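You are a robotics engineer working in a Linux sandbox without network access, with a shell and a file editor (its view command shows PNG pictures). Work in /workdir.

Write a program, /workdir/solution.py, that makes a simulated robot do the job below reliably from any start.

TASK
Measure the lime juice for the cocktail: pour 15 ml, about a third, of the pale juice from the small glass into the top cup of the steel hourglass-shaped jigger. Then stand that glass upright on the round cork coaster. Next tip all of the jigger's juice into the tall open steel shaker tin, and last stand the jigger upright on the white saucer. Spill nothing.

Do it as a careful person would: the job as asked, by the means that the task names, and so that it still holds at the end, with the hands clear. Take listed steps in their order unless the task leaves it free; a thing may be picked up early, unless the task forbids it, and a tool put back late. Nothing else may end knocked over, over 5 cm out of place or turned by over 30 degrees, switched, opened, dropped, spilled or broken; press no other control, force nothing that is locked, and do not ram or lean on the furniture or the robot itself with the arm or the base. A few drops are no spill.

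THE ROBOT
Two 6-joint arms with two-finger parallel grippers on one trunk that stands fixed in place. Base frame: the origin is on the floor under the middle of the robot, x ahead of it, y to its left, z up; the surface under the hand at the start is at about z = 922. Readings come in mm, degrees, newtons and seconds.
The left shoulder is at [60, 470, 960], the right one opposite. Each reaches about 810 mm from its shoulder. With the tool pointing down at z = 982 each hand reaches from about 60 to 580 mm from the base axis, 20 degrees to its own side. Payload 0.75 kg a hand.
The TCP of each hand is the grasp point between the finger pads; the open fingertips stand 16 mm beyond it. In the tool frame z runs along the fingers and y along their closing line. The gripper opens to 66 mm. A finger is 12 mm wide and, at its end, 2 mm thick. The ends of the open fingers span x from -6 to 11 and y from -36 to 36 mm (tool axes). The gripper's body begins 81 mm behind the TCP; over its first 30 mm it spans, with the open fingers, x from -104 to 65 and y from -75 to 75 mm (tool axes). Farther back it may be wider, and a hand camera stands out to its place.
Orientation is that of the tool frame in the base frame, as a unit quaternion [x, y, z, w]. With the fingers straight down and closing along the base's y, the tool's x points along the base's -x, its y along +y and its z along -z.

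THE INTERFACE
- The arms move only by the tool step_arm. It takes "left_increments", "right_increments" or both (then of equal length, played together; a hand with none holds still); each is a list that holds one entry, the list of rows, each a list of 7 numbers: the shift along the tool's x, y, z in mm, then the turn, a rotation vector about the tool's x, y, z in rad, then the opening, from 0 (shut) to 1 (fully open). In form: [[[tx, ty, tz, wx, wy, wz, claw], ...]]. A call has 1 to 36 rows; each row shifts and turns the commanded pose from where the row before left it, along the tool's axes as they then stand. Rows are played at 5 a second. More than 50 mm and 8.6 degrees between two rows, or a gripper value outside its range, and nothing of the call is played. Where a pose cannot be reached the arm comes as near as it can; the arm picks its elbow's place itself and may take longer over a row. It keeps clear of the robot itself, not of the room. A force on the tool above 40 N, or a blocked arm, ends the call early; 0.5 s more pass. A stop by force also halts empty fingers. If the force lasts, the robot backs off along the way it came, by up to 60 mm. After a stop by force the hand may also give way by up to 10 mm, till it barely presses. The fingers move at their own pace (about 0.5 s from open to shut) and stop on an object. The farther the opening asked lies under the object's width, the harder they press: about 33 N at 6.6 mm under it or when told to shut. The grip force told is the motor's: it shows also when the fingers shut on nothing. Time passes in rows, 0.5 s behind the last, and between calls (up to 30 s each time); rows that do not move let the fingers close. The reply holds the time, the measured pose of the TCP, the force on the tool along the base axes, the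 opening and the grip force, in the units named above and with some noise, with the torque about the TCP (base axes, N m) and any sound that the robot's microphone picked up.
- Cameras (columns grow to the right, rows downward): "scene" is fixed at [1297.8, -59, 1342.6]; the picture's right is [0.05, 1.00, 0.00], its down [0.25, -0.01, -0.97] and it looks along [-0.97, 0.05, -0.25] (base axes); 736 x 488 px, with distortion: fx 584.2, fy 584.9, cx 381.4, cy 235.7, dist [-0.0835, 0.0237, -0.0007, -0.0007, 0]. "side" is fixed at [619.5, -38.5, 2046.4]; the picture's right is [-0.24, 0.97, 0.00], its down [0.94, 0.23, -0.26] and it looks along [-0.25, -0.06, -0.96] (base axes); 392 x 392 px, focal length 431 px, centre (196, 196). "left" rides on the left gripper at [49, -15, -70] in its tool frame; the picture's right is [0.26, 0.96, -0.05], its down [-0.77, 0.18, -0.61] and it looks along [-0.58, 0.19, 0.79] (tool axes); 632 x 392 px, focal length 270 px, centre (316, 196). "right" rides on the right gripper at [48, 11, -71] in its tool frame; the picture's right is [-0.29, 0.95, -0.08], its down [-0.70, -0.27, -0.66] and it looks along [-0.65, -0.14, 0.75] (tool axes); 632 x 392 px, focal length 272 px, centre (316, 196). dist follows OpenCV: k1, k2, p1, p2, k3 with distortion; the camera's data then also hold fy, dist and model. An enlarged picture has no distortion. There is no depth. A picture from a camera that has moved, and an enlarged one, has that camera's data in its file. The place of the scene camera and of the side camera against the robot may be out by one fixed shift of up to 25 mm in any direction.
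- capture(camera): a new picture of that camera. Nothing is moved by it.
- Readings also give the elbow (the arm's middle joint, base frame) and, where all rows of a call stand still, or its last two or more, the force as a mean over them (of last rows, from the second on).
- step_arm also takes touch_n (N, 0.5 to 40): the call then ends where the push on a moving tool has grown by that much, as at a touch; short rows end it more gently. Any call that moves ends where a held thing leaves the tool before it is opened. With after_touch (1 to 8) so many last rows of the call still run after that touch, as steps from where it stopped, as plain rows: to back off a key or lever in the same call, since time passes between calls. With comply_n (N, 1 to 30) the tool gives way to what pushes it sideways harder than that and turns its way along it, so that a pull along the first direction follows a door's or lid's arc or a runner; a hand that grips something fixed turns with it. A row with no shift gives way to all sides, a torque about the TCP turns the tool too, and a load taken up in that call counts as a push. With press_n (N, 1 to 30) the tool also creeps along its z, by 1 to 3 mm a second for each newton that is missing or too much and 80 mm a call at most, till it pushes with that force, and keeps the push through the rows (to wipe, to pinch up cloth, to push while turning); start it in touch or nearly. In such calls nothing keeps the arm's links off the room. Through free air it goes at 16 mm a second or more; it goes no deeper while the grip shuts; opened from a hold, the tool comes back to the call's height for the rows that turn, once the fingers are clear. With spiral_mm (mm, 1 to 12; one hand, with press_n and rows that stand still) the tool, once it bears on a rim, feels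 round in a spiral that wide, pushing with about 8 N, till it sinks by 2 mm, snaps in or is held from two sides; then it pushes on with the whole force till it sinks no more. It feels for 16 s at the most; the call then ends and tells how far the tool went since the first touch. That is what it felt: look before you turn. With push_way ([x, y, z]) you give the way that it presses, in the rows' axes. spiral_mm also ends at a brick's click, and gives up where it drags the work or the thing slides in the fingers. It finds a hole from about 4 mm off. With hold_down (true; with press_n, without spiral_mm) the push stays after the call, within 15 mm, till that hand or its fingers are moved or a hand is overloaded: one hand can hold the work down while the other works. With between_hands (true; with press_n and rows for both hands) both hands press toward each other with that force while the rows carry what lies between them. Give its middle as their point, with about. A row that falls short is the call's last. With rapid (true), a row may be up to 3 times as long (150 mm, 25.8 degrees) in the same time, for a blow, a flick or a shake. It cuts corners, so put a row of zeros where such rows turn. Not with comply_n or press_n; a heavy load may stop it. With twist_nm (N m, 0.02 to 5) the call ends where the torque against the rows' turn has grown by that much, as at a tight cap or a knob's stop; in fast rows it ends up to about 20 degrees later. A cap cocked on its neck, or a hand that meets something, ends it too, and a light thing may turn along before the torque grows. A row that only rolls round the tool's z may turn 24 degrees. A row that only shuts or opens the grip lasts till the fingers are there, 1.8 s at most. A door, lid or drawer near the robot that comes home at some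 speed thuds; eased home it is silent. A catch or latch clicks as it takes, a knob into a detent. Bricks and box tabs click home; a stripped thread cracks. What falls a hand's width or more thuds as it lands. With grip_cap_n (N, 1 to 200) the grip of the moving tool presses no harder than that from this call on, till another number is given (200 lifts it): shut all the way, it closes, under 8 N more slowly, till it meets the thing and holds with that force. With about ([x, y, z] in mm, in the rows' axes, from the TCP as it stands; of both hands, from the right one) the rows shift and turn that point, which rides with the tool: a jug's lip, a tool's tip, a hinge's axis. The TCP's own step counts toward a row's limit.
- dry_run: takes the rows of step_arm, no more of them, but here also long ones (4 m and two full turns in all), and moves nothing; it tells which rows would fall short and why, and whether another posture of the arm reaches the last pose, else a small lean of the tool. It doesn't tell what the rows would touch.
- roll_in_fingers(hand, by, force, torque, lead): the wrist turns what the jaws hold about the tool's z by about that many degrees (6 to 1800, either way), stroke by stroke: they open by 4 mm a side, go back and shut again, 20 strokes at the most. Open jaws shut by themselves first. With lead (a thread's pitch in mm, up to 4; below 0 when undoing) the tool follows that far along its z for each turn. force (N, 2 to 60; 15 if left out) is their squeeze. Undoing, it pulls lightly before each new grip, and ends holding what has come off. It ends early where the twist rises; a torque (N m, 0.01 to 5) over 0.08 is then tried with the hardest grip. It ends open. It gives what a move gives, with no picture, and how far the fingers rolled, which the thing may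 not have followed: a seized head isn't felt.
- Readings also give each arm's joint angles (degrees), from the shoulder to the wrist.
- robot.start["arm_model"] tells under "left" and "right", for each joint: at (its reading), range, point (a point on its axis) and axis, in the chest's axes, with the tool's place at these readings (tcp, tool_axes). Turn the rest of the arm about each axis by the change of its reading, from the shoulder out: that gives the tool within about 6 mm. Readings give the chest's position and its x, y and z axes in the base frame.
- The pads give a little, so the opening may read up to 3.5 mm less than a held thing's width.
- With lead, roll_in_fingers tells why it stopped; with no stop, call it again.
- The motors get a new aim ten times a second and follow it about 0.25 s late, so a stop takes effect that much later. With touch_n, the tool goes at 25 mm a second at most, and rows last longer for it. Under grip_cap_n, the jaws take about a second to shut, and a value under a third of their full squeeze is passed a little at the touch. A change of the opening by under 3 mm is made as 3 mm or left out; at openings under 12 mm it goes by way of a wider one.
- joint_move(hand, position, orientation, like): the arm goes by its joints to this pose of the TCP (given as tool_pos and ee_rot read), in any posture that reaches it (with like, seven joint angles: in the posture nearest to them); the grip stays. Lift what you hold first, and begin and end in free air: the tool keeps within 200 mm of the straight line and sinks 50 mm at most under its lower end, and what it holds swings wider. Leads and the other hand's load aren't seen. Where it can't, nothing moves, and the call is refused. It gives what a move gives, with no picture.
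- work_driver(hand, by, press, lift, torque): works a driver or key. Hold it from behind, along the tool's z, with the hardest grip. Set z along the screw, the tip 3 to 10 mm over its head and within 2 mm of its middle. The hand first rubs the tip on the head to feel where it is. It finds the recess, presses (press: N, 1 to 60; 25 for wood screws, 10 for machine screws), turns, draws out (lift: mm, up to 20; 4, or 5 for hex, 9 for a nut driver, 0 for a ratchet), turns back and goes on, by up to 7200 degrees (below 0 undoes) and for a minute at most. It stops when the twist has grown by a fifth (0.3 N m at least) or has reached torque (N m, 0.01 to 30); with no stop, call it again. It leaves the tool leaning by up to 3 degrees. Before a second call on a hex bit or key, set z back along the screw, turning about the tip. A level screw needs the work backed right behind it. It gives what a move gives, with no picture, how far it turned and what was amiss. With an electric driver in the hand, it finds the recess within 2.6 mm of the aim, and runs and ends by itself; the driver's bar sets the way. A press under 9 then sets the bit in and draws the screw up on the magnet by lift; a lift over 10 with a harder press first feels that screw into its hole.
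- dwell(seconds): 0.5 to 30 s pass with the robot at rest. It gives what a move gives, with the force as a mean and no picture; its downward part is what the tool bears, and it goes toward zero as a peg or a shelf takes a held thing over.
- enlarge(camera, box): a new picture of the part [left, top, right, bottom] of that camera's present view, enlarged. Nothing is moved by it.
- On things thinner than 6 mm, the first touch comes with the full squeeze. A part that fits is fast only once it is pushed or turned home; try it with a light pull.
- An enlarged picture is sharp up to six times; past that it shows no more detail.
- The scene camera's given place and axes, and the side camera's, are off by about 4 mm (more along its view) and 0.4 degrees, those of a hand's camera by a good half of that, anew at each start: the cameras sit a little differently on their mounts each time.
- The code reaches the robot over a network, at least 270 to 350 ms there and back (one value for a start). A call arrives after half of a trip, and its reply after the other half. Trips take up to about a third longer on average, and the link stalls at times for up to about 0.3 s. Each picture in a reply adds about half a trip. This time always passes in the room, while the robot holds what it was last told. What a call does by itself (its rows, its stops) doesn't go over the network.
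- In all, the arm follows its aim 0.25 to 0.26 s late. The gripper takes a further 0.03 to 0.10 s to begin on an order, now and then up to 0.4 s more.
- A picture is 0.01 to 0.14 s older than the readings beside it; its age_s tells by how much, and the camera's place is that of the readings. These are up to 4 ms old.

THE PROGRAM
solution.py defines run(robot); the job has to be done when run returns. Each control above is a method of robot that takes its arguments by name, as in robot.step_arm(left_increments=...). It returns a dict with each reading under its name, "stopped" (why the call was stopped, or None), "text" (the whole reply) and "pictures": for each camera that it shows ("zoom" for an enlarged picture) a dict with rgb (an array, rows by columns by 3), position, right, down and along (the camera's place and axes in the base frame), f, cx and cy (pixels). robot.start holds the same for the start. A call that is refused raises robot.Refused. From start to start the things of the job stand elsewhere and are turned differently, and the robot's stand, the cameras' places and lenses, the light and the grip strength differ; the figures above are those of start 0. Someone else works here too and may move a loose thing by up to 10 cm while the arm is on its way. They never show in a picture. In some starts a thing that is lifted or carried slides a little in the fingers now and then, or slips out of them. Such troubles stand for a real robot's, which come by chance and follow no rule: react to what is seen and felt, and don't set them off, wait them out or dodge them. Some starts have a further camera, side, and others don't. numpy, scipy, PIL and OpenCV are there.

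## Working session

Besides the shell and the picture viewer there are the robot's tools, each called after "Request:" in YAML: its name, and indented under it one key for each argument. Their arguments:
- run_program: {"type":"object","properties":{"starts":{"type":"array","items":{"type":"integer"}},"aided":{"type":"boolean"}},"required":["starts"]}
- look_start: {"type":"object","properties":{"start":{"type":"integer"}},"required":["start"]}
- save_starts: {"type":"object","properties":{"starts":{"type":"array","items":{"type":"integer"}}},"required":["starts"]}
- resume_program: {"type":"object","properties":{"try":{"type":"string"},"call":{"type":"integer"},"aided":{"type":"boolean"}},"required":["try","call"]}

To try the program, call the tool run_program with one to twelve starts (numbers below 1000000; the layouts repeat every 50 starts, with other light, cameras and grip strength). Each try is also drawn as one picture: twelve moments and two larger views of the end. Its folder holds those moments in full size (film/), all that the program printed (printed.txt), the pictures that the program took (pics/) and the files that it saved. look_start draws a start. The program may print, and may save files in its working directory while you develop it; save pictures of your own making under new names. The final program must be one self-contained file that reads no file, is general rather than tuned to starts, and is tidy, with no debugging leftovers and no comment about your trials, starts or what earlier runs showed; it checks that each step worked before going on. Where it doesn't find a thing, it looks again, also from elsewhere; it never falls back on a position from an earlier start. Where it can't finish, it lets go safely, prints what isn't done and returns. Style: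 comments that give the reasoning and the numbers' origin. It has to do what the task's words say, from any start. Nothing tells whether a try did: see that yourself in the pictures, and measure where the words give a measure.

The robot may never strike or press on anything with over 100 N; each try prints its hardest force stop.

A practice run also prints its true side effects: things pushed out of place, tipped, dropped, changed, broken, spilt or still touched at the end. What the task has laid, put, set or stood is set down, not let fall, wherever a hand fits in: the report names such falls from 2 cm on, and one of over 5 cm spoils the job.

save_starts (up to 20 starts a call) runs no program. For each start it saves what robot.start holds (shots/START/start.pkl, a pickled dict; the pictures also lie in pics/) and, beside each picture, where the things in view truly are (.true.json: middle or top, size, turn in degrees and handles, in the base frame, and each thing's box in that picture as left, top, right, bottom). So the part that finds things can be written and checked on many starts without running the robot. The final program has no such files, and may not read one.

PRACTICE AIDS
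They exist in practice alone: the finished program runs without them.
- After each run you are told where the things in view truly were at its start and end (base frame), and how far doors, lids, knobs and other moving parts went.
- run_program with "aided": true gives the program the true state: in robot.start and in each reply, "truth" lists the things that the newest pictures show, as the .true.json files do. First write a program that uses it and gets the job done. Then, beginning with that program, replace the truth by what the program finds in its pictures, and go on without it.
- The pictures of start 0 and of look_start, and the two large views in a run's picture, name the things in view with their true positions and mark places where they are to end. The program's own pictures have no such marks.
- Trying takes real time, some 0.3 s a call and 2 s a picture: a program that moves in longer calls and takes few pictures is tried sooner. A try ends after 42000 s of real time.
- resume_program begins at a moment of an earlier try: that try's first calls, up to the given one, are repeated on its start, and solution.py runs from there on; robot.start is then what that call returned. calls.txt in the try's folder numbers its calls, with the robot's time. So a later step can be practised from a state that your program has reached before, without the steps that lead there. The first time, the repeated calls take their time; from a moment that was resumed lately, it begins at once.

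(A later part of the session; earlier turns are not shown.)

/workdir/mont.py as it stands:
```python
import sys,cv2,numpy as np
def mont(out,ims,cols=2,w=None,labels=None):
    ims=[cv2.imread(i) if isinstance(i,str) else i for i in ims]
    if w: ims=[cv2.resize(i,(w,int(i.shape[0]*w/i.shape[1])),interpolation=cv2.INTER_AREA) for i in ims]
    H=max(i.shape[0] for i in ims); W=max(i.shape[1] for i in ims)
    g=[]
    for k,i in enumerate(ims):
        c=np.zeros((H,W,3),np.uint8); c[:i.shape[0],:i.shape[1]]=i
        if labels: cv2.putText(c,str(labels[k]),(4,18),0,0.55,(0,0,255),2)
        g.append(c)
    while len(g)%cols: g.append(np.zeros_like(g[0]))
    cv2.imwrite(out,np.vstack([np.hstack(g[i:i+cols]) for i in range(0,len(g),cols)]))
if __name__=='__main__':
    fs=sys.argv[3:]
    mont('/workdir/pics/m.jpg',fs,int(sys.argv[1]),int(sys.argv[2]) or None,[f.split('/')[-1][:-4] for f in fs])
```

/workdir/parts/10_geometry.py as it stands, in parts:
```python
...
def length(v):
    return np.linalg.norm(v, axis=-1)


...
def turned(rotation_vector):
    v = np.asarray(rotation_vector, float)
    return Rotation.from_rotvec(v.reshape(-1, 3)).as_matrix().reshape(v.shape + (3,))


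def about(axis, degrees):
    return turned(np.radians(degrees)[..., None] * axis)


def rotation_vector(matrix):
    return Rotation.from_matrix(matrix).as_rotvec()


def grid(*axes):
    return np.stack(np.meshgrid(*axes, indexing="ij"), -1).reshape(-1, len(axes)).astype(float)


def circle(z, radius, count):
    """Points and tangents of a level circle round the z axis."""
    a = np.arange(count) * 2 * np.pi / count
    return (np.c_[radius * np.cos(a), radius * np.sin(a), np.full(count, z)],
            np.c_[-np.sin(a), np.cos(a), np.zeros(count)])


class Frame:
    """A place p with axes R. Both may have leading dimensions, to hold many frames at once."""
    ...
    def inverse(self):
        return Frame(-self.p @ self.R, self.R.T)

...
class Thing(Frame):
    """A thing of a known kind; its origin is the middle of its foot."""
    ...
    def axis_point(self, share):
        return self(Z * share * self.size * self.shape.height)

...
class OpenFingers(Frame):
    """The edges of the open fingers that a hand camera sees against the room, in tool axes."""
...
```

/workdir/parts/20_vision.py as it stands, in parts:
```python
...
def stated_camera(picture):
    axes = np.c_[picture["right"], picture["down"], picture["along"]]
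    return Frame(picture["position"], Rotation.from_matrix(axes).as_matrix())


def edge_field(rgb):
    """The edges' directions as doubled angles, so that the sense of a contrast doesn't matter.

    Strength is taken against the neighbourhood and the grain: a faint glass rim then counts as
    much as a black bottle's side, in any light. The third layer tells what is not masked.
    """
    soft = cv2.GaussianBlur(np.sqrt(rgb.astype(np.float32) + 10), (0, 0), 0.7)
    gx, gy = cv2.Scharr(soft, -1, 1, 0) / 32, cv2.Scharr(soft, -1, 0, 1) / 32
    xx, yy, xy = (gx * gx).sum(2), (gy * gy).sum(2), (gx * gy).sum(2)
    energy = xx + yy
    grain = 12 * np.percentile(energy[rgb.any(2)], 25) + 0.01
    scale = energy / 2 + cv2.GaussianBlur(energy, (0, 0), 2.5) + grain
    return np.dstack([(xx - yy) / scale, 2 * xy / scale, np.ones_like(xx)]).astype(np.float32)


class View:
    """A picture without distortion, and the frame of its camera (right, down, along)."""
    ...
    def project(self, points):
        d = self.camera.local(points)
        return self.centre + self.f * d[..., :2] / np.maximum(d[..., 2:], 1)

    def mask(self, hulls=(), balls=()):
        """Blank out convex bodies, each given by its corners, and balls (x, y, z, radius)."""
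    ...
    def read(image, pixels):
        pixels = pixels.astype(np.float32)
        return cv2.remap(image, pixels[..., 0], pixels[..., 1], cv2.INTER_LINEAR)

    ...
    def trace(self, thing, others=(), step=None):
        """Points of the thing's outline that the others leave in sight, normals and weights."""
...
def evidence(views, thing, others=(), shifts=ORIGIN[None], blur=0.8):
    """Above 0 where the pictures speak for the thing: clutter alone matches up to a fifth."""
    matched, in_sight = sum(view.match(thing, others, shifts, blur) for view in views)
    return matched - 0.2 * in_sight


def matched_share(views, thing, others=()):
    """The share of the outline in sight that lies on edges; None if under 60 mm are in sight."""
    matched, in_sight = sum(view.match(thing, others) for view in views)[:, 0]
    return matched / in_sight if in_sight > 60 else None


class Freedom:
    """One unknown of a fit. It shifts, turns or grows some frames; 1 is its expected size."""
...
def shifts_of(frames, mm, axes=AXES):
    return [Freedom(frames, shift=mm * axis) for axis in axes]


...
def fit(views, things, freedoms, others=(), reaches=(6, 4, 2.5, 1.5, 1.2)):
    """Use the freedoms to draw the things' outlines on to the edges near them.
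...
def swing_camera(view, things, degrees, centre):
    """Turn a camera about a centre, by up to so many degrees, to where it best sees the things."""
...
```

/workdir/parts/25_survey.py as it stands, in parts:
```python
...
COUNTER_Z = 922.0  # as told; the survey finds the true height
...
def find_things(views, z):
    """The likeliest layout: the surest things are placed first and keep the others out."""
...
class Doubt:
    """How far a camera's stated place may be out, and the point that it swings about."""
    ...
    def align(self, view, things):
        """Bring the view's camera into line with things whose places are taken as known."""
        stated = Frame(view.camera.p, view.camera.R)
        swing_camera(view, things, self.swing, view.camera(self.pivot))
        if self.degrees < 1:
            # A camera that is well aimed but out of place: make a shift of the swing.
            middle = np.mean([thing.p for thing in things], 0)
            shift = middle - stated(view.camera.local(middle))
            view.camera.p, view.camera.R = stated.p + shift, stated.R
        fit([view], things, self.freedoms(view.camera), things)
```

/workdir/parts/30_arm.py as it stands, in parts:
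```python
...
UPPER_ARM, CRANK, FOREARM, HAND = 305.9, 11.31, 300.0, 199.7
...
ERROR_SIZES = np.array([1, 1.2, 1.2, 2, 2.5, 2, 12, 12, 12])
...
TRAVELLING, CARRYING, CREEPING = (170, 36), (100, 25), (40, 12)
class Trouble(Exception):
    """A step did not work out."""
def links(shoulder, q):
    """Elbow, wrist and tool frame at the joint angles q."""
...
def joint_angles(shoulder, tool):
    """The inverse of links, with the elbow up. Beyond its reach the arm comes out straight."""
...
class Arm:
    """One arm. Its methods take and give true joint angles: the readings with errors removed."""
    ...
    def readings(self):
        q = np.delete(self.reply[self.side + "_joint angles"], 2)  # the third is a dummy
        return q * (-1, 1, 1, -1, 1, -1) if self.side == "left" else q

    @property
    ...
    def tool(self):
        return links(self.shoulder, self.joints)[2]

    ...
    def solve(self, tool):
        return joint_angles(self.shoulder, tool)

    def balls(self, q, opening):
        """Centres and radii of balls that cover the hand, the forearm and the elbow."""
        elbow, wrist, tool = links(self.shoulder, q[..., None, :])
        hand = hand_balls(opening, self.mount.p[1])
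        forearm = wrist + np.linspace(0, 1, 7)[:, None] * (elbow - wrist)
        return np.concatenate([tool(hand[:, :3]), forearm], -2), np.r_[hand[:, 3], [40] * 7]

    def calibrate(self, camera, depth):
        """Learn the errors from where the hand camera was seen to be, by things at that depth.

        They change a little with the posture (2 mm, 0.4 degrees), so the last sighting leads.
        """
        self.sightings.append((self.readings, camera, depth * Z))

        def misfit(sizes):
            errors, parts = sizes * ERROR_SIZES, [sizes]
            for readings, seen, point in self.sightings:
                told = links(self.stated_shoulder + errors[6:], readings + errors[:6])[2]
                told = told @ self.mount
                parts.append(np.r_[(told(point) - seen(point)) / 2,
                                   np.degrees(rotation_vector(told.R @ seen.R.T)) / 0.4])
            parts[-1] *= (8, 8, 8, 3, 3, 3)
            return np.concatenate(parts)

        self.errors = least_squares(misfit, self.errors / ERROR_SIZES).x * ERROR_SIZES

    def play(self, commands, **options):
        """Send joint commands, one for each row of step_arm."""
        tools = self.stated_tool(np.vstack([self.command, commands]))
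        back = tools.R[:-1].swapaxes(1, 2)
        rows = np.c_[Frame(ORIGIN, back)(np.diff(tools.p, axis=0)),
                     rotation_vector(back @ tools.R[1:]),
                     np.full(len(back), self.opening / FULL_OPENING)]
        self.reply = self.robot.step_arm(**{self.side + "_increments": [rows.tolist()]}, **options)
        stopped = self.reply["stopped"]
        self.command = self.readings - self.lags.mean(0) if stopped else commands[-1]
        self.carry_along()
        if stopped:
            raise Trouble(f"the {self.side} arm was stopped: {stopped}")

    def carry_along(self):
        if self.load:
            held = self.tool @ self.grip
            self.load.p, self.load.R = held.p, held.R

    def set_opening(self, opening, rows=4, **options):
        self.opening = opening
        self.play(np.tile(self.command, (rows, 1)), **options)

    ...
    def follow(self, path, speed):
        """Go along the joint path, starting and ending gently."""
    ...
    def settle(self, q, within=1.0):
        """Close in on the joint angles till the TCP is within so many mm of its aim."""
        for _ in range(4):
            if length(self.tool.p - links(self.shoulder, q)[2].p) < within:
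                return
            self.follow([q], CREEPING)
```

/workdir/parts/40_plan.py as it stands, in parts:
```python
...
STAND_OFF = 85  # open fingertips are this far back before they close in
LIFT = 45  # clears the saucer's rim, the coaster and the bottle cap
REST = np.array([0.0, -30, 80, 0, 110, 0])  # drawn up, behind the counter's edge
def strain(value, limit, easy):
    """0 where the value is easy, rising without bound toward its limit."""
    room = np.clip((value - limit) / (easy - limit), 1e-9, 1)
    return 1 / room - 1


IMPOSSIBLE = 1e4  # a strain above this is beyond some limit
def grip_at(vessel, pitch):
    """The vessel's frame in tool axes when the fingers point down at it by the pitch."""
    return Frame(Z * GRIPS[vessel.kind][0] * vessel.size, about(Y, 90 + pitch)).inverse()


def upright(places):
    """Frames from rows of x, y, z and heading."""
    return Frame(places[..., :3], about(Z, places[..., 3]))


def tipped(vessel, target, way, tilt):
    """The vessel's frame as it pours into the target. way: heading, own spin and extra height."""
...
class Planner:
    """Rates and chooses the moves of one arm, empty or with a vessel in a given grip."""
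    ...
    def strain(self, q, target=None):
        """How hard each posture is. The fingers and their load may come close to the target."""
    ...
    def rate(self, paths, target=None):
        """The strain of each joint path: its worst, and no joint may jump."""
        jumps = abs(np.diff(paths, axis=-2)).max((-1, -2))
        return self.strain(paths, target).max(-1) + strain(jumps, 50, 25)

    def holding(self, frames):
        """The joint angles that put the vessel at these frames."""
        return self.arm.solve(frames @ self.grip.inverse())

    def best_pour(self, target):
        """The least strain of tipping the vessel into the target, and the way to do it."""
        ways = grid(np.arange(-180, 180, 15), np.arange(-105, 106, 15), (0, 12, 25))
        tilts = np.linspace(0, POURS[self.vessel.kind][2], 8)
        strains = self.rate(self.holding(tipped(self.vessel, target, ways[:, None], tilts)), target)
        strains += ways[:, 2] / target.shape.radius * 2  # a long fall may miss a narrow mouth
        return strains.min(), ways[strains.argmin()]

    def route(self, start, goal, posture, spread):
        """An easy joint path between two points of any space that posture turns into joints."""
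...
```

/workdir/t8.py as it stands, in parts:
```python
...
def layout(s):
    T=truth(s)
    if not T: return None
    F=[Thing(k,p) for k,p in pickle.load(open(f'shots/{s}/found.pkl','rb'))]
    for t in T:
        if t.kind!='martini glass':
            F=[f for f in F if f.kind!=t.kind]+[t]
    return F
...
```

```bash
cd /workdir && python3 - <<'EOF'
import re
s=open('parts/30_arm.py').read()
s=s.replace('''        q = np.delete(self.reply[self.side + "_joint angles"], 2)  # the third is a dummy
        return q * (-1, 1, 1, -1, 1, -1) if self.side == "left" else q
''','''        """Joint angles from the tool's pose, which is read more finely than they are."""
        axes = Rotation.from_quat(self.reply[self.side + "_ee_rot"]).as_matrix()
        return joint_angles(self.stated_shoulder, Frame(self.reply[self.side + "_tool_pos"], axes))
''')
s=s.replace('def calibrate(self, camera, depth):','def calibrate(self, readings, camera, depth):').replace('self.sightings.append((self.readings, camera, depth * Z))','self.sightings.append((readings, camera, depth * Z))')
s=s.replace('''            for readings, seen, point in self.sightings:
                told = links(self.stated_shoulder + errors[6:], readings + errors[:6])[2]
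                told = told @ self.mount
''','''            for q, seen, point in self.sightings:
                told = links(self.stated_shoulder + errors[6:], q + errors[:6])[2] @ self.mount
''')
s=s.replace('''        self.errors = least_squares(misfit, self.errors / ERROR_SIZES).x * ERROR_SIZES
''','''        self.errors = least_squares(misfit, self.errors / ERROR_SIZES).x * ERROR_SIZES
        LOG("calibrate", self.side, self.errors, "misfit", misfit(self.errors / ERROR_SIZES)[9:].reshape(-1, 6).std(1))  #D
''')
s=s.replace('''        self.carry_along()
        if stopped:''','''        self.carry_along()
        LOGMOVE(self, len(rows))  #D
        if stopped:''')
open('parts/30_arm.py','w').write(s)
s=open('parts/25_survey.py').read()
s=s.replace('''        swing_camera(view, things, self.swing, view.camera(self.pivot))
        if self.degrees < 1:''','''        if self.swing:
            swing_camera(view, things, self.swing, view.camera(self.pivot))
        if self.degrees < 0.5:''')
open('parts/25_survey.py','w').write(s)
EOF
cat > parts/01_debug.py <<'EOF'
import pickle as _pk, time as _tm
np.set_printoptions(linewidth=250, suppress=True, precision=1)
_N = [0]; _T0 = _tm.process_time()
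def LOG(*a):
    print(f"[{_tm.process_time()-_T0:.0f}]", *[f"{x:.2f}" if isinstance(x, (float, np.floating)) else x for x in a], file=open("log.txt", "a"))
def LOGMOVE(arm, n):
    r = arm.reply; s = arm.side
    snd = [l for l in r["text"].split("\n") if "sound" in l.lower() or "heard" in l.lower()]
    print(f"t{r['time']:.0f} {s[0]} n{n} tcp", arm.tool.p, "q", arm.readings.round(), "lag", (arm.readings - arm.command), "F", r[s + "_contact_force"], "w", r[s + "_width"], r[s + "_grip_force"], r["stopped"] or "", snd or "", file=open("moves.txt", "a"))
    if r["stopped"] or snd: LOG("STOP/SOUND", r["time"], r["stopped"], snd)
def DRAW(v, things, s=1):
    im = cv2.resize((v.rgb[..., ::-1] * (.7 + .3 * v.edges[0][..., 2:]) + [60, 0, 0] * (1 - v.edges[0][..., 2:])).astype(np.uint8), None, fx=s, fy=s, interpolation=cv2.INTER_CUBIC)
    for th in things:
        for u in v.project(v.trace(th, things)[0]):
            if abs(u).max() < 5000: cv2.circle(im, tuple(int(k) for k in (((u + .5) * s - .5) * 16).round()), 12, (0, 0, 255), -1, cv2.LINE_AA, 4)
    return im
def SHOW(tag, v, things, **extra):
    _N[0] += 1; n = f"v{_N[0]:03d}_{tag}"
    cv2.imwrite(n + ".jpg", DRAW(v, things))
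    _pk.dump(dict(png=cv2.imencode(".png", v.rgb)[1], f=v.f, cx=v.centre[0] + .5, cy=v.centre[1] + .5, p=v.camera.p, R=v.camera.R, shown=cv2.imencode(".png", v.edges[0][..., 2].astype(np.uint8))[1], things=[(t.kind, t.p, t.R, t.size) for t in things], **extra), open(n + ".pkl", "wb"))
    return n
EOF
cat >> parts/40_plan.py <<'EOF'

    def viewpoints(self, point, distances, elevations, blockers=()):
        """Postures in which the hand camera looks at the point, and the strain of each.

        blockers: centres and radii of balls that it has to see past, besides the things.
        """
        distance, elevation, heading, roll = grid(distances, elevations, np.arange(-180, 180, 15),
                                                  np.arange(-180, 180, 30)).T
        sight = about(Z, heading) @ about(Y, 90 + elevation) @ about(Z, roll)
        # The fingers fill the picture's lower part, so it looks 15 degrees over its own axis.
        cameras = Frame(point - distance[:, None] * sight[..., 2], sight @ about(X, -15))
        q = self.arm.solve(cameras @ self.arm.mount.inverse())
        strains = self.strain(q) + (distance / min(distances) - 1)
        strains += abs(elevation - elevations[0]) / 30
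        q, strains, eyes = (v[strains < IMPOSSIBLE] for v in (q, strains, cameras.p))
        line = np.linspace(point, eyes, 12, axis=1)[:, 2:]
        gaps = [thing.distance(line) for thing in self.things if thing.distance(point) > 5]
        gaps += [length(line - centre) - radius for centre, radius in zip(*blockers)]
        return q, strains + 2 * strain(np.min(gaps, (0, 2)), 3, 25)
EOF
cat > parts/45_counter.py <<'EOF'

# ---------------------------------------------------------------------------------------------
# Keeping track of the counter
# ---------------------------------------------------------------------------------------------

# From these postures the left hand, high above all bottles, overlooks the counter.
OVERVIEWS = np.array([(-22, 0, 46, 0, 85, -165), (-40, 10, 36, 0, 75, -165),
                      (-58, 10, 36, 0, 80, -165)], float)
FIXED_CAMERA = Doubt(15, 0.4, 2.5)  # as told: up to 25 mm and about 0.4 degrees
# Corners of a finger, outward from its pad, with some room for the camera's mounting.
FINGER = np.array([(x, y, z) for z, xs, ys in [(18, (-6, 11), (-1, 5)), (-52, (-30, 30), (4, 29))]
                   for x in xs for y in ys], float)


class Counter:
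    """What is known of the things on the counter, and the cameras that tell it."""

    def __init__(self, robot):
        self.robot, self.pictures = robot, robot.start["pictures"]
        self.arms = {side: Arm(robot, side) for side in ("left", "right")}
        self.fixed = {name: stated_camera(self.pictures[name])
                      for name in ("side", "scene") if name in self.pictures}
        self.things, self.z = [], COUNTER_Z
        for side, arm in self.arms.items():
            # The open fingers in its picture tell where the camera truly sits on the hand.
            fit([View(self.pictures[side], arm.mount)], [OpenFingers()],
                shifts_of([arm.mount], 2.5), reaches=(8, 6, 4, 3, 2))

    def __getitem__(self, kind):
        return next(thing for thing in self.things if thing.kind == kind)

    @property
    def standing(self):
        held = [arm.load for arm in self.arms.values()]
        return [thing for thing in self.things if thing not in held]

    def other(self, arm):
        return self.arms["right" if arm.side == "left" else "left"]

    def view(self, name, subjects=(), tiles=1):
        """A new view, enlarged on the subjects, each a middle and a radius; None if out of sight.

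        With tiles it is joined from that many enlargements each way, for more detail.
        """
        arm, stated = self.arms.get(name), self.pictures[name]
        camera = arm.tool @ arm.mount if arm else self.fixed[name]
        low, high = np.zeros(2), np.array(stated["rgb"].shape[1::-1])
        if subjects:
            local = camera.local(np.array([middle for middle, _ in subjects]))
            scale = stated["f"] / np.maximum(local[:, 2:], 1)
            pixels = local[:, :2] * scale + (stated["cx"], stated["cy"])
            radii = scale * [[radius] for _, radius in subjects]
            low, high = np.clip([(pixels - radii).min(0), (pixels + radii).max(0)], low, high)
        if min(high - low) < 16:
            return None
        corners = low + grid(range(tiles), range(tiles)) * (high - low) / tiles
        boxes = np.clip([corners - 3, corners + (high - low) / tiles + 3], low, high)
        parts = [self.robot.enlarge(camera=name, box=box)["pictures"]["zoom"]
                 for box in np.hstack(boxes).astype(int).tolist()]
        view = View(joined(parts), camera)
        for some in self.arms.values():
            if some is arm:
                finger = FINGER + Y * arm.width / 2
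                view.mask(hulls=[arm.tool(finger * (1, side, 1)) for side in (1, -1)])
            else:
                view.mask(balls=np.column_stack(some.balls(some.joints, some.width)))
        return view

    def doubt(self, arm):
        """A hand camera swings about the wrist: by up to 6 degrees till the arm is calibrated."""
        wrist = arm.mount.local(-HAND * Z)
        return Doubt(4, 1, 0, wrist) if arm.sightings else Doubt(15, 4, 8, wrist)

    def calibrate(self, arm, readings, view):
        depths = [view.camera.local(thing.axis_point(0.5))[2] for thing in self.standing
                  if (matched_share([view], thing, self.things) or 0) > 0.25]
        if depths:
            arm.calibrate(readings, view.camera, min(depths))

    def survey(self):
        """Find all things and the counter's height, and bring the cameras into line."""
        arm, readings = self.arms["left"], {}
        arm.follow([REST], TRAVELLING)
        self.other(arm).follow([REST], TRAVELLING)
        doubts = {self.view(name, tiles=3 if name == "side" else 2): FIXED_CAMERA
                  for name in self.fixed}
        for posture in OVERVIEWS:
            arm.follow(np.linspace(arm.joints, posture, 20), TRAVELLING)
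            view = self.view(arm.side)
            doubts[view], readings[view] = self.doubt(arm), arm.readings
        for v in doubts: SHOW("raw", v, [], readings=readings.get(v))  #D
        self.things = find_layout(doubts)
        self.z = self.things[0].p[2]
        for view in readings:
            self.calibrate(arm, readings[view], view)
        for t in self.things: LOG(t.kind, t.p, t.size, matched_share(list(doubts), t, self.things))  #D
        for v in doubts: SHOW("survey", v, self.things)  #D
EOF
python3 - <<'EOF'
s=open('/workdir/parts/20_vision.py').read()
s=s.replace('''def edge_field(rgb):''','''def joined(parts):
    """One picture from enlargements that run from its upper left to its lower right."""
    first, last = parts[0], parts[-1]

    def placing(part):
        k = first["f"] / part["f"]
        return np.array([[k, 0, first["cx"] - 0.5 - k * (part["cx"] - 0.5)],
                         [0, k, first["cy"] - 0.5 - k * (part["cy"] - 0.5)]])

    width, height = (int(v + 0.5) for v in placing(last) @ (*last["rgb"].shape[1::-1], 1))
    rgb = np.zeros((height, width, 3), np.uint8)
    for part in parts:
        cv2.warpAffine(part["rgb"], placing(part), (width, height), rgb, cv2.INTER_LINEAR,
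                       cv2.BORDER_TRANSPARENT)
    return dict(first, rgb=rgb)


def edge_field(rgb):''')
open('/workdir/parts/20_vision.py','w').write(s)
s=open('/workdir/parts/25_survey.py').read().rstrip()+'''


def adjust(doubts, things):
    """Fit the things' places and sizes, the counter's height and all cameras to each other."""
    freedoms = shifts_of(things, 15, [Z])
    for view, doubt in doubts.items():
        freedoms += doubt.freedoms(view.camera)
    for thing in things:
        freedoms += shifts_of([thing], 5, (X, Y)) + [Freedom([thing], grow=0.02)]
    fit(list(doubts), things, freedoms, things)


def find_layout(doubts):
    """The things on the counter, from views that are each out by their doubt.

    The views disagree at first, so one alone gives a first guess and the others are brought into
    line with that. Other views and heights are tried till all things of the job show clearly.
    """
    views = list(doubts)
    stated = [(view.camera.p, view.camera.R) for view in views]
    layouts = []
    for z, first in [(COUNTER_Z + dz, view) for dz in (0, -20, 20) for view in views]:
        for view, place in zip(views, stated):
            view.camera.p, view.camera.R = place
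        guess = find_things([first], z)[:7]
        if len(guess) < 3:
            continue
        for view in views:
            if view is not first:
                doubts[view].align(view, guess)
        adjust(doubts, guess)
        agreeing = {view: doubts[view] for view in views
                    if sum(evidence([view], thing, guess) for thing in guess) > 100}
        LOG("guess", z, views.index(first), [t.kind[:3] for t in guess], np.ravel([sum(evidence([view], thing, guess) for thing in guess) for view in views]))  #D
        if len(agreeing) < 2:
            continue
        things = find_things(list(agreeing), guess[0].p[2])
        for view, place in zip(views, stated):
            if view not in agreeing:
                view.camera.p, view.camera.R = place
                doubts[view].align(view, things)
        adjust(doubts, things)
        clear = sum((matched_share(views, thing, things) or 0) > 0.3
                    for thing in things if thing.kind in OF_THE_JOB)
        layouts.append(((clear, sum(evidence(views, thing, things)[0] for thing in things)),
                        things, [(view.camera.p, view.camera.R) for view in views]))
        LOG("layout", layouts[-1][0])  #D
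        if clear == len(OF_THE_JOB):
            break
    if not layouts:
        raise Trouble("the things on the counter could not be made out")
    _, things, places = max(layouts, key=lambda layout: layout[0])
    # The first guess has passed its camera's error on to all: take out what they have in common.
    common = np.mean([p - stated_p for (p, _), (stated_p, _) in zip(places, stated)], 0)
    for view, (p, R) in zip(views, places):
        view.camera.p, view.camera.R = p - common, R
    for thing in things:
        thing.p -= common
    return things
'''
open('/workdir/parts/25_survey.py','w').write(s)
EOF
cat > build.py <<'EOF'
"build.py [final] [extra files]: join the parts into solution.py"
import glob,sys,re
final='final' in sys.argv
fs=[f for f in sorted(glob.glob('/workdir/parts/*.py')) if not(final and 'debug' in f)]+[a for a in sys.argv[1:] if a.endswith('.py')]
t='\n\n\n'.join(open(f).read().strip('\n') for f in fs)+'\n'
if final: t=''.join(l for l in t.splitlines(True) if not l.rstrip().endswith('#D'))
compile(t,'solution.py','exec')
open('/workdir/solution.py','w').write(t); print(len(t.splitlines()),'lines')
EOF
cat > src/exp3.py <<'EOF'
def run(robot):
    c=Counter(robot); c.survey()
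    LOG([(t['name'],t.get('centre',t.get('top'))) for t in robot.start['truth'][:5]])
    def planner(arm,v=None,g=None):
        o=c.other(arm); return Planner(arm,c.things,c.z,o.balls(o.joints,o.width),v,g)
    SP=(-np.array([40,40,40,60,40,60.]),np.array([40,10,30,60,40,60.]))
    def travel(arm,q): arm.follow(planner(arm).route(arm.joints,q,lambda q:q,SP),TRAVELLING)
    def look(arm,tag):
        v=c.view(arm.side); d=c.doubt(arm)
        if arm.sightings: fit([v],c.standing,d.freedoms(v.camera),c.things,(14,10,7))
        d.align(v,c.standing); c.calibrate(arm,arm.readings,v); SHOW(tag,v,c.things)
    def tru(tag,kind):
        r=robot.capture(camera='scene'); n={'glass':'lime juice glass','jigger':'jigger'}[kind]
        LOG(tag,'truth',[{k:v for k,v in t.items() if k not in('box','name')} for t in r['truth'] if t['name']==n],'mine',c[kind].axis_point(.5),np.degrees(np.arccos(c[kind].R[2,2])))
    def stand(arm,vessel,grip,foot,base=None):
        ghost=Thing(vessel.kind,foot); others=[t for t in c.things if t is not vessel]
        yaws=np.arange(-180,180,7.5); tool=Frame(foot,about(Z,yaws[:,None]))@grip.inverse()
        back=arm.solve(tool@Frame(-np.linspace(0,STAND_OFF,5)[:,None]*Z))
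        up=arm.solve(Frame(tool.p+np.linspace(0,LIFT,3)[:,None]*Z,tool.R))
        s=Planner(arm,others+[ghost],c.z).rate(back,ghost)
        s=np.maximum(s,Planner(arm,others+[ghost],c.z,None,ghost,grip).rate(up,base))+abs(back[:,0,3])/300
        return yaws[s.argmin()]
    def line(arm,goal,speed=CREEPING):
        a=arm.tool; t=np.linspace(0,1,12)[1:,None]
        q=arm.solve(Frame(a.p+t*(goal.p-a.p),turned(t*rotation_vector(goal.R@a.R.T))@a.R)); arm.follow(q,speed); e=arm.tool.p-goal.p
        arm.settle(q[-1]); LOG('line err',e,arm.tool.p-goal.p)
    def carry(arm,place):
        p=planner(arm,arm.load,arm.grip); v=arm.load; h=np.degrees(np.arctan2(v.R[1,0],v.R[0,0])); place=np.array(place,float); place[3]=h+(place[3]-h+180)%360-180
        arm.follow(p.route(np.r_[v.p,h],place,lambda n:p.holding(upright(n)),(np.array([-150,-150,-20,-50]),np.array([150,150,250,50]))),CARRYING)
    L,R=c.arms['left'],c.arms['right']
    travel(L,REST)
    q,s=planner(R).viewpoints(c['glass'].axis_point(.5),(330,400),(55,45,65)); travel(R,q[s.argmin()]); look(R,'over')
    for kind,target,base,pitch in (('glass','jigger','coaster',35),('jigger','tin','saucer',25)):
        v=c[kind]; g=grip_at(v,pitch); arm=R
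        yaw=stand(arm,v,g,v.p); tool=Frame(v.p,about(Z,yaw))@g.inverse(); pre=tool@Frame(-STAND_OFF*Z)
        travel(arm,arm.solve(pre)); look(arm,'pre'); line(arm,pre); look(arm,'pre2'); line(arm,tool); look(arm,'at')
        arm.set_opening(0,6); LOG('width',arm.width); tru('shut',kind); SHOW('shut',c.view(arm.side),c.things)
        arm.load,arm.grip=v,g
        line(arm,Frame(tool.p+LIFT*Z,tool.R)); tru('lift',kind); SHOW('lift',c.view(arm.side),c.things)
        p=planner(arm,v,g); st,way=p.best_pour(c[target]); LOG('pour',st,way)
        f=tipped(v,c[target],way,0); carry(arm,[*f.p,way[0]+way[1]]); tru('carried',kind)
        def tilt(a,b,speed):
            q=p.holding(tipped(v,c[target],way,np.linspace(a,b,12)[1:])); arm.follow(q,speed); return q[-1]
        a=45 if kind=='glass' else 25
        arm.settle(tilt(0,a,CARRYING)); tru('tilted',kind)
        if kind=='glass':
            qq=p.holding(tipped(v,c[target],way,65.)); ce,ra=arm.balls(qq,58); f=tipped(v,c[target],way,65.)
            q,s=planner(L).viewpoints(c[target].axis_point(.9),(170,220,280,350),(50,40,60,70),(np.vstack([ce,f(Z*20),f(Z*50)]),np.r_[ra,30,30])); LOG('observer',s.min()); travel(L,q[s.argmin()]); look(L,'obs')
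        for b in ([50,53,55,56,57,58,59,60,61,62,63,64,65,45] if kind=='glass' else [35,45,55,65,75,90,105]):
            tilt(a,b,(30,6)); a=b; robot.dwell(seconds=1); tru(f'tilt{b}',kind)
            if kind=='glass': SHOW(f'L{b}',c.view('left',[(c[target].axis_point(1),45)]),c.things)
            SHOW(f'side{b}',c.view('side',[(c[target].axis_point(1),70)]),c.things)
            SHOW(f'scene{b}',c.view('scene',[(c[target].axis_point(1),70)]),c.things)
            SHOW(f'R{b}',c.view('right'),c.things)
        tilt(a,0,CARRYING); travel(L,REST); SHOW('after',c.view(arm.side),c.things)
        foot=c[base].p+6*Z; yaw=stand(arm,v,g,foot,c[base]); carry(arm,[*(foot+LIFT*Z),yaw]); tool=Frame(foot,about(Z,yaw))@g.inverse()
        SHOW('above',c.view(arm.side),c.things)
        line(arm,Frame(tool.p+10*Z,tool.R)); tru('10 above',kind)
        c0=arm.command-arm.joints
        for dz in (7,4,1,-2,-5,-8,-11):
            q=arm.solve(Frame(tool.p+dz*Z,tool.R)); arm.play(np.array([q+c0]*3)); LOG(dz,arm.tool.p-tool.p,arm.reply[arm.side+'_contact_force']); tru('down',kind)
        arm.play(np.array([arm.readings-arm.lags.mean(0)]*3)); LOG('relax',arm.tool.p-tool.p,arm.reply[arm.side+'_contact_force'])
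        arm.load=None; v.p=foot; v.R=AXES.copy(); arm.set_opening(66,5); LOG('open',arm.tool.p-tool.p); tru('open',kind)
        line(arm,arm.tool@Frame(-STAND_OFF*Z)); tru('clear',kind); look(arm,'left')
    travel(R,REST)
EOF
python3 build.py src/exp3.py
```

```text
1068 lines
```

Request:
run_program:
  starts: [23]
  aided: true

```text
start 23: the program ran to its end; ended at 452 s after 294 calls; force stops 0; side effects: spilled 5 ml or g; something was spilt; picture: runs/010_start23/film.png
truly, at the start (base frame, mm): lime juice glass middle [313.0, -108.0, 965.0], turned 48.0 degrees; jigger middle [425.0, -93.0, 990.0], turned -36.0 degrees; coaster top [358.0, 109.0, 935.0], turned 122.0 degrees; shaker tin middle [561.0, -136.0, 1012.0], turned -158.0 degrees; salt saucer top [544.0, 4.0, 936.0], turned 78.0 degrees; garnish board middle [328.0, 452.0, 952.0], turned 101.0 degrees; egg middle [380.0, 445.0, 965.0], turned -41.0 degrees; terracotta dish middle [454.0, 419.0, 965.0], turned 99.0 degrees; mezcal bottle middle [513.0, -371.0, 1104.0], turned 145.0 degrees; bottle pourer middle [513.0, -371.0, 1302.0], turned 145.0 degrees; lime wheel middle [426.0, 579.0, 947.0], turned 124.0 degrees; orange liqueur bottle middle [379.0, -233.0, 1038.0], turned 82.0 degrees; cutting board middle [492.0, 494.0, 937.0], turned 100.0 degrees; ice cube middle [358.0, -727.0, 1018.0], turned 119.0 degrees; lime wheel middle [483.0, 588.0, 947.0], turned 99.0 degrees; martini glass middle [466.0, 260.0, 1012.0], turned 23.0 degrees
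truly, at the end (base frame, mm): lime juice glass middle [359.0, 110.0, 971.0], turned 124.0 degrees; jigger middle [552.0, -3.0, 997.0], turned 2.0 degrees; coaster top [358.0, 109.0, 935.0], turned 122.0 degrees; shaker tin middle [561.0, -136.0, 1012.0], turned -158.0 degrees; salt saucer top [544.0, 4.0, 936.0], turned 78.0 degrees; bottle pourer middle [513.0, -371.0, 1302.0], turned 145.0 degrees; garnish board middle [328.0, 452.0, 952.0], turned 101.0 degrees; egg middle [380.0, 445.0, 965.0], turned -41.0 degrees; mezcal bottle middle [513.0, -371.0, 1104.0], turned 145.0 degrees; terracotta dish middle [454.0, 419.0, 965.0], turned 99.0 degrees; ice cube middle [358.0, -727.0, 1018.0], turned 119.0 degrees; lime wheel middle [426.0, 579.0, 947.0], turned 124.0 degrees; orange liqueur bottle middle [379.0, -233.0, 1038.0], turned 82.0 degrees; ice cube middle [404.0, -729.0, 1018.0], turned 72.0 degrees; martini glass middle [466.0, 260.0, 1012.0], turned 23.0 degrees; ice cube middle [335.0, -766.0, 1018.0], turned 169.0 degrees
```

```bash
cd /workdir/runs/010_start23 && cut -c1-230 log.txt | sed "s/'size': \[[^]]*\], //; s/'//g"
```

```text
[6] guess 922.00 0 [sau, tin, mar, mez, gla, coa, mar] [1680.3 1604.8 1283.  1335.8 1045.3]
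[33] layout (np.int64(5), np.float64(9049.650024791234))
[33] calibrate left [ 0.1  0.3  0.4  0.   3.3 -1.5 -3.1 -3.7  7.6] misfit [0.]
[33] calibrate left [-0.1 -0.2  0.5  0.2  3.5 -1.6 -0.8 -3.2  7.9] misfit [0.5 0.1]
[33] calibrate left [ 0.2 -0.2  0.7 -0.1  3.3 -1.4 -1.9 -4.2  8.6] misfit [0.7 0.3 0.1]
[33] tin [ 549.5 -146.3  932.3] 1.01 0.66
[33] saucer [531.6  -4.6 932.3] 1.01 0.64
[33] mezcal bottle [ 500.6 -383.   932.3] 1.00 0.69
[33] martini glass [453.2 253.1 932.3] 1.01 0.54
[33] glass [ 299.7 -118.4  932.3] 1.02 0.55
[33] coaster [345.3 102.1 932.3] 0.99 0.65
[33] martini glass [595.4 309.5 932.3] 1.01 0.51
[33] liqueur bottle [ 365.3 -243.7  932.3] 1.02 0.56
[33] jigger [ 411.6 -102.1  932.3] 1.01 0.54
[33] shaker lid [569.1 139.9 932.3] 1.02 0.40
[33] bottle cap [312.1 227.2 932.3] 0.97 0.61
[34] [(lime juice glass, [313.0, -108.0, 965.0]), (jigger, [425.0, -93.0, 990.0]), (coaster, [358.0, 109.0, 935.0]), (shaker tin, [561.0, -136.0, 1012.0]), (salt saucer, [544.0, 4.0, 936.0])]
[34] calibrate right [-0.  -0.3  0.1  0.6  2.7  0.6 -7.4 -6.3  2.3] misfit [0.]
[34] calibrate right [ -0.2   1.1  -0.2   0.5   2.4   1.1  -6.9 -10.2   6.4] misfit [0.7 0.2]
[34] line err [-0.2 -0.  -1.2] [ 0.5 -0.5 -0.1]
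[35] calibrate right [-0.4  0.1 -0.4  0.8  2.7  0.3 -8.4 -6.3  1.5] misfit [0.5 0.7 0.3]
[35] line err [-0.7  0.6  1.4] [-0.7 -0.5 -0.8]
[35] calibrate right [ -0.8   0.2   0.3   0.9   1.9   0.2 -11.6  -5.6   3.5] misfit [0.9 0.9 0.5 0.5]
[35] width 56.00
[35] shut truth [{centre: [311.0, -111.0, 966.0], yaw: 47.0, tilt: 0, foot_top_z: [929.0, 1002.0]}] mine [ 299.7 -118.4  968.9] 0.00
[35] line err [-0.4  0.1 -4.2] [0.2 0.3 0.6]
[35] lift truth [{centre: [312.0, -109.0, 1014.0], yaw: 47.0, tilt: 1, foot_top_z: [977.0, 1051.0]}] mine [ 299.9 -118.2 1014.5] 0.17
[35] pour 0.34 [-45.  15.   0.]
[35] carried truth [{centre: [380.0, -48.0, 1039.0], yaw: 54.0, tilt: 1, foot_top_z: [1002.0, 1075.0]}] mine [ 367.8  -57.5 1038.9] 0.12
[35] tilted truth [{centre: [384.0, -51.0, 1074.0], yaw: 51.0, tilt: 45, foot_top_z: [1025.0, 1124.0]}] mine [ 370.8  -59.7 1069.8] 44.87
[35] observer 3.12
[36] calibrate left [-0.5  0.  -0.3  0.5  4.  -1.8  1.9 -4.4  4. ] misfit [0.4 0.6 0.6 0.3]
[36] tilt50 truth [{centre: [385.0, -54.0, 1076.0], yaw: 51.0, tilt: 50, foot_top_z: [1028.0, 1125.0]}] mine [ 371.9  -62.1 1071.5] 49.72
[36] tilt53 truth [{centre: [386.0, -54.0, 1078.0], yaw: 50.0, tilt: 53, foot_top_z: [1030.0, 1127.0]}] mine [ 372.2  -62.4 1073.3] 52.81
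[36] tilt55 truth [{centre: [386.0, -55.0, 1082.0], yaw: 50.0, tilt: 55, foot_top_z: [1033.0, 1130.0]}] mine [ 373.   -62.7 1076.3] 55.14
[37] tilt56 truth [{centre: [388.0, -56.0, 1082.0], yaw: 50.0, tilt: 56, foot_top_z: [1034.0, 1130.0]}] mine [ 374.1  -63.7 1076.5] 56.05
[37] tilt57 truth [{centre: [388.0, -56.0, 1082.0], yaw: 50.0, tilt: 57, foot_top_z: [1034.0, 1130.0]}] mine [ 374.9  -63.6 1077.1] 56.63
[37] tilt58 truth [{centre: [388.0, -55.0, 1085.0], yaw: 50.0, tilt: 58, foot_top_z: [1037.0, 1132.0]}] mine [ 374.1  -62.6 1079.4] 58.01
[37] tilt59 truth [{centre: [387.0, -58.0, 1084.0], yaw: 50.0, tilt: 59, foot_top_z: [1036.0, 1131.0]}] mine [ 373.6  -65.3 1078.1] 59.00
[38] tilt60 truth [{centre: [390.0, -58.0, 1085.0], yaw: 49.0, tilt: 60, foot_top_z: [1038.0, 1132.0]}] mine [ 376.4  -65.  1079.8] 60.02
[38] tilt61 truth [{centre: [388.0, -58.0, 1086.0], yaw: 49.0, tilt: 62, foot_top_z: [1040.0, 1133.0]}] mine [ 374.7  -65.4 1080.6] 61.37
[38] tilt62 truth [{centre: [390.0, -58.0, 1089.0], yaw: 49.0, tilt: 62, foot_top_z: [1042.0, 1136.0]}] mine [ 375.8  -65.2 1083.2] 61.74
[39] tilt63 truth [{centre: [390.0, -59.0, 1090.0], yaw: 49.0, tilt: 63, foot_top_z: [1043.0, 1136.0]}] mine [ 376.6  -65.8 1084.1] 63.03
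[39] tilt64 truth [{centre: [389.0, -60.0, 1087.0], yaw: 49.0, tilt: 64, foot_top_z: [1041.0, 1133.0]}] mine [ 374.7  -66.8 1081.2] 64.04
[39] tilt65 truth [{centre: [390.0, -61.0, 1086.0], yaw: 49.0, tilt: 65, foot_top_z: [1041.0, 1132.0]}] mine [ 376.1  -67.8 1080. ] 64.71
[39] tilt45 truth [{centre: [385.0, -53.0, 1079.0], yaw: 51.0, tilt: 46, foot_top_z: [1030.0, 1129.0]}] mine [ 372.6  -61.3 1074.6] 45.18
[40] line err [0.3 1.  0.6] [-0.1 -0.2 -1.1]
[40] 10 above truth [{centre: [356.0, 104.0, 984.0], yaw: 122.0, tilt: 1, foot_top_z: [947.0, 1021.0]}] mine [345.2 101.9 983.8] 0.11
[40] 7 [ 0.1 -0.2  9.4] [-1.8, -6.3, -6.5]
[40] down truth [{centre: [357.0, 105.0, 985.0], yaw: 122.0, tilt: 2, foot_top_z: [948.0, 1021.0]}] mine [345.4 101.9 984.3] 0.15
[40] 4 [ 0.8  1.6 11.5] [4.2, 16.6, -1.4]
[40] down truth [{centre: [357.0, 106.0, 986.0], yaw: 122.0, tilt: 2, foot_top_z: [949.0, 1024.0]}] mine [346.1 103.8 986.4] 0.95
[40] 1 [ 1.1  1.9 10.9] [5.2, 17.6, -0.1]
[40] down truth [{centre: [357.0, 106.0, 986.0], yaw: 122.0, tilt: 2, foot_top_z: [948.0, 1023.0]}] mine [346.4 104.1 985.8] 1.03
[40] -2 [1.3 1.7 9.8] [4.9, 16.1, 1.0]
[40] down truth [{centre: [358.0, 106.0, 985.0], yaw: 122.0, tilt: 3, foot_top_z: [947.0, 1023.0]}] mine [346.7 104.  984.7] 1.33
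[40] -5 [1.5 1.8 9.4] [3.8, 14.9, 1.1]
[40] down truth [{centre: [358.0, 106.0, 985.0], yaw: 122.0, tilt: 3, foot_top_z: [947.0, 1023.0]}] mine [346.9 104.1 984.3] 1.55
[40] -8 [1.6 1.7 8.8] [4.4, 12.1, 2.0]
[40] down truth [{centre: [358.0, 107.0, 984.0], yaw: 122.0, tilt: 3, foot_top_z: [946.0, 1022.0]}] mine [347.  104.1 983.7] 1.78
[40] -11 [1.8 1.8 7.8] [2.7, 11.6, 2.6]
[40] down truth [{centre: [358.0, 107.0, 983.0], yaw: 122.0, tilt: 3, foot_top_z: [945.0, 1021.0]}] mine [347.2 104.2 982.7] 1.93
[40] relax [1.2 2.8 7.9] [-3.1, -10.5, -5.0]
[40] open [1.3 2.9 8.2]
[40] open truth [{centre: [359.0, 110.0, 971.0], yaw: 124.0, tilt: 0, foot_top_z: [935.0, 1007.0]}] mine [345.3 102.1 974.9] 0.00
[40] line err [0.4 2.1 1.4] [-0.  -0.5 -0.7]
[40] clear truth [{centre: [359.0, 110.0, 971.0], yaw: 124.0, tilt: 0, foot_top_z: [935.0, 1007.0]}] mine [345.3 102.1 974.9] 0.00
[40] calibrate right [ -0.8  -0.1   0.5   1.    1.6   0.8 -10.3  -9.7   5.2] misfit [0.6 1.1 0.9 1.3 0.7]
[41] calibrate right [-0.3 -0.3  0.5  1.4  1.7  1.  -5.4 -9.8  6.5] misfit [0.7 1.2 1.  1.4 0.3 1. ]
[41] line err [1.1 0.8 0.8] [ 0.   0.1 -0.7]
[41] calibrate right [ -0.3  -0.3   0.5   1.5   1.7   1.   -5.2 -10.    6.8] misfit [0.8 1.2 1.  1.3 0.4 0.3 1. ]
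[41] line err [-1.1  1.2 -1.6] [-0.7 -0.3  0.1]
[41] calibrate right [-0.5 -0.6  2.6  1.8  0.9  0.7 -8.1 -0.2  9.9] misfit [1.9 1.8 1.5 1.  2.8 2.7 2.6 3.6]
[41] width 17.00
[41] shut truth [{centre: [424.0, -93.0, 990.0], yaw: -35.0, tilt: 0, foot_top_z: [929.0, 1052.0]}] mine [ 411.6 -102.1  993.2] 0.00
[41] line err [-0.1  1.8 -4.5] [0.4 1.  1. ]
[41] lift truth [{centre: [429.0, -98.0, 1042.0], yaw: -35.0, tilt: 2, foot_top_z: [980.0, 1103.0]}] mine [ 412.  -101.  1039.1] 0.32
[41] pour 1.93 [-60.  60.  25.]
[42] carried truth [{centre: [528.0, -79.0, 1112.0], yaw: -5.0, tilt: 1, foot_top_z: [1050.0, 1173.0]}] mine [ 510.6  -78.2 1107.2] 0.43
[42] tilted truth [{centre: [528.0, -78.0, 1125.0], yaw: -3.0, tilt: 25, foot_top_z: [1056.0, 1194.0]}] mine [ 510.   -77.2 1120.7] 25.11
[42] tilt35 truth [{centre: [530.0, -78.0, 1132.0], yaw: 0.0, tilt: 35, foot_top_z: [1064.0, 1200.0]}] mine [ 511.6  -76.5 1128.1] 34.80
[42] tilt45 truth [{centre: [529.0, -81.0, 1136.0], yaw: 4.0, tilt: 45, foot_top_z: [1071.0, 1202.0]}] mine [ 510.7  -79.4 1132.5] 44.81
[42] tilt55 truth [{centre: [530.0, -83.0, 1145.0], yaw: 9.0, tilt: 55, foot_top_z: [1084.0, 1206.0]}] mine [ 512.2  -81.6 1142. ] 54.93
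[42] tilt65 truth [{centre: [533.0, -86.0, 1148.0], yaw: 14.0, tilt: 65, foot_top_z: [1094.0, 1203.0]}] mine [ 515.1  -84.3 1145.6] 65.16
[43] tilt75 truth [{centre: [535.0, -89.0, 1151.0], yaw: 20.0, tilt: 74, foot_top_z: [1104.0, 1198.0]}] mine [ 516.5  -87.4 1148.4] 74.47
[43] tilt90 truth [{centre: [539.0, -97.0, 1158.0], yaw: 31.0, tilt: 90, foot_top_z: [1126.0, 1190.0]}] mine [ 521.4  -95.2 1156.7] 90.42
[43] tilt105 truth [{centre: [542.0, -104.0, 1161.0], yaw: 41.0, tilt: 105, foot_top_z: [1115.0, 1207.0]}] mine [ 525.1 -102.3 1159. ] 104.85
[44] line err [ 1.9 -2.6  4.7] [-0.4  0.9 -1. ]
[44] 10 above truth [{centre: [549.0, -3.0, 1013.0], yaw: 2.0, tilt: 1, foot_top_z: [951.0, 1074.0]}] mine [ 531.2   -3.6 1008.1] 0.05
[44] 7 [0.  0.4 9.3] [-4.6, -8.4, 0.6]
[44] down truth [{centre: [550.0, -3.0, 1013.0], yaw: 2.0, tilt: 1, foot_top_z: [952.0, 1075.0]}] mine [ 531.7   -4.2 1008.4] 0.15
[44] 4 [0.5 0.4 8.8] [-4.1, -5.4, 2.0]
[44] down truth [{centre: [550.0, -3.0, 1013.0], yaw: 2.0, tilt: 1, foot_top_z: [951.0, 1074.0]}] mine [ 532.1   -4.2 1007.9] 0.14
[44] 1 [1.1 0.4 8. ] [-0.5, -0.9, 4.7]
[44] down truth [{centre: [551.0, -3.0, 1012.0], yaw: 2.0, tilt: 1, foot_top_z: [950.0, 1073.0]}] mine [ 532.8   -4.2 1007.1] 0.22
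[44] -2 [ 1.  -0.2  5.8] [2.8, 3.4, 5.0]
[44] down truth [{centre: [550.0, -4.0, 1010.0], yaw: 1.0, tilt: 1, foot_top_z: [948.0, 1071.0]}] mine [ 532.7   -4.7 1005. ] 0.35
[44] -5 [ 0.6 -0.5  3. ] [1.8, 3.6, 6.0]
[44] down truth [{centre: [550.0, -4.0, 1007.0], yaw: 1.0, tilt: 1, foot_top_z: [946.0, 1069.0]}] mine [ 532.3   -5.  1002.2] 0.35
[44] -8 [ 0.9 -0.1 -0.9] [-2.2, -1.1, 5.0]
[44] down truth [{centre: [551.0, -4.0, 1003.0], yaw: 1.0, tilt: 1, foot_top_z: [942.0, 1065.0]}] mine [532.6  -4.6 998.2] 0.31
[44] -11 [ 1.3  0.2 -5.5] [3.0, 6.2, 6.0]
[44] down truth [{centre: [551.0, -3.0, 999.0], yaw: 1.0, tilt: 1, foot_top_z: [937.0, 1060.0]}] mine [533.   -4.4 993.7] 0.25
[44] relax [ 1.3  0.2 -5.4] [0.1, 0.1, -1.3]
[44] open [ 1.5 -0.  -5.4]
[44] open truth [{centre: [552.0, -3.0, 997.0], yaw: 2.0, tilt: 0, foot_top_z: [936.0, 1058.0]}] mine [531.6  -4.6 999.2] 0.00
[44] line err [ 1.7 -1.4 -5.4] [ 1.3  0.5 -2.5]
[44] clear truth [{centre: [552.0, -3.0, 997.0], yaw: 2.0, tilt: 0, foot_top_z: [936.0, 1058.0]}] mine [531.6  -4.6 999.2] 0.00
[44] calibrate right [-0.1 -2.3  1.8  1.2  3.4 -0.1 -4.6  6.5 -5.7] misfit [1.3 1.5 1.  1.2 1.8 2.2 2.2 3.2 3.1]
```

View /workdir/runs/010_start23/film.png

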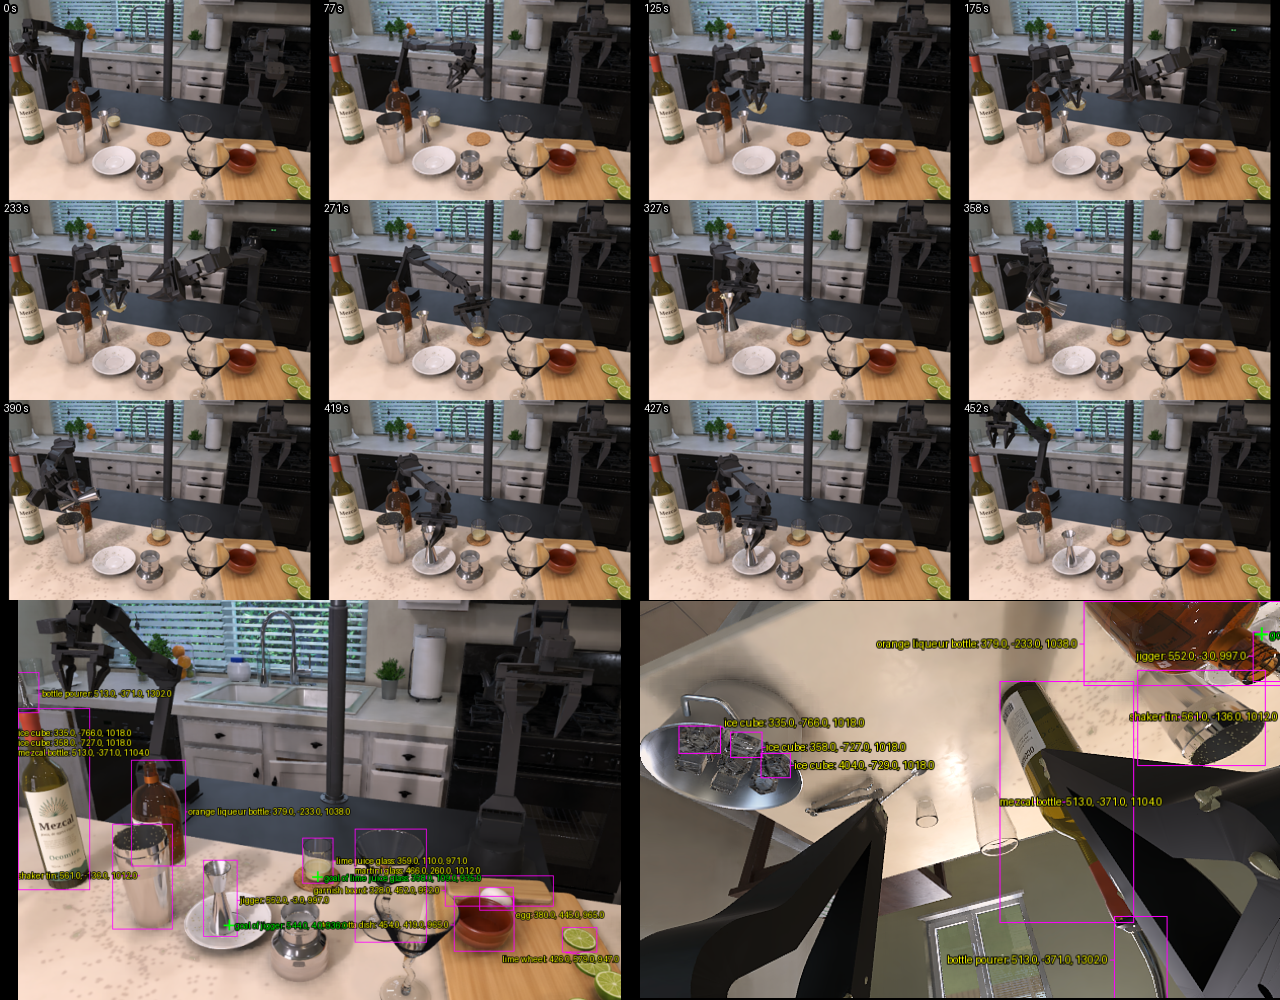

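```bash
cd /workdir && cat >> dev.py <<'EOF'

def load(f):
    d=pickle.load(open(f,'rb')); d['rgb']=cv2.imdecode(d['png'],1)
    v=View(d,Frame(d['p'],d['R'])); v.edges={0:v.edges[0]*cv2.imdecode(d['shown'],0)[...,None]}
    T=[]
    for k,p,R,s in d['things']:
        t=Thing(k,p,R); t.size=s; T.append(t)
    v.things=T; v.d=d; v.D={t.kind:t for t in T}
    return v
EOF
cat > raw.py <<'EOF'
"raw.py COLS WIDTH pkl...: montage without overlays"
import sys,pickle,cv2
from mont import mont
fs=sys.argv[3:]
mont('/workdir/pics/m.jpg',[cv2.imdecode(pickle.load(open(f,'rb'))['png'],1)[...,::-1].copy() for f in fs],int(sys.argv[1]),int(sys.argv[2]) or None,[f.split('/')[-1][:-4] for f in fs])
EOF
python3 raw.py 5 290 runs/010_start23/v*_L*.pkl
```

```text
(no output)
```

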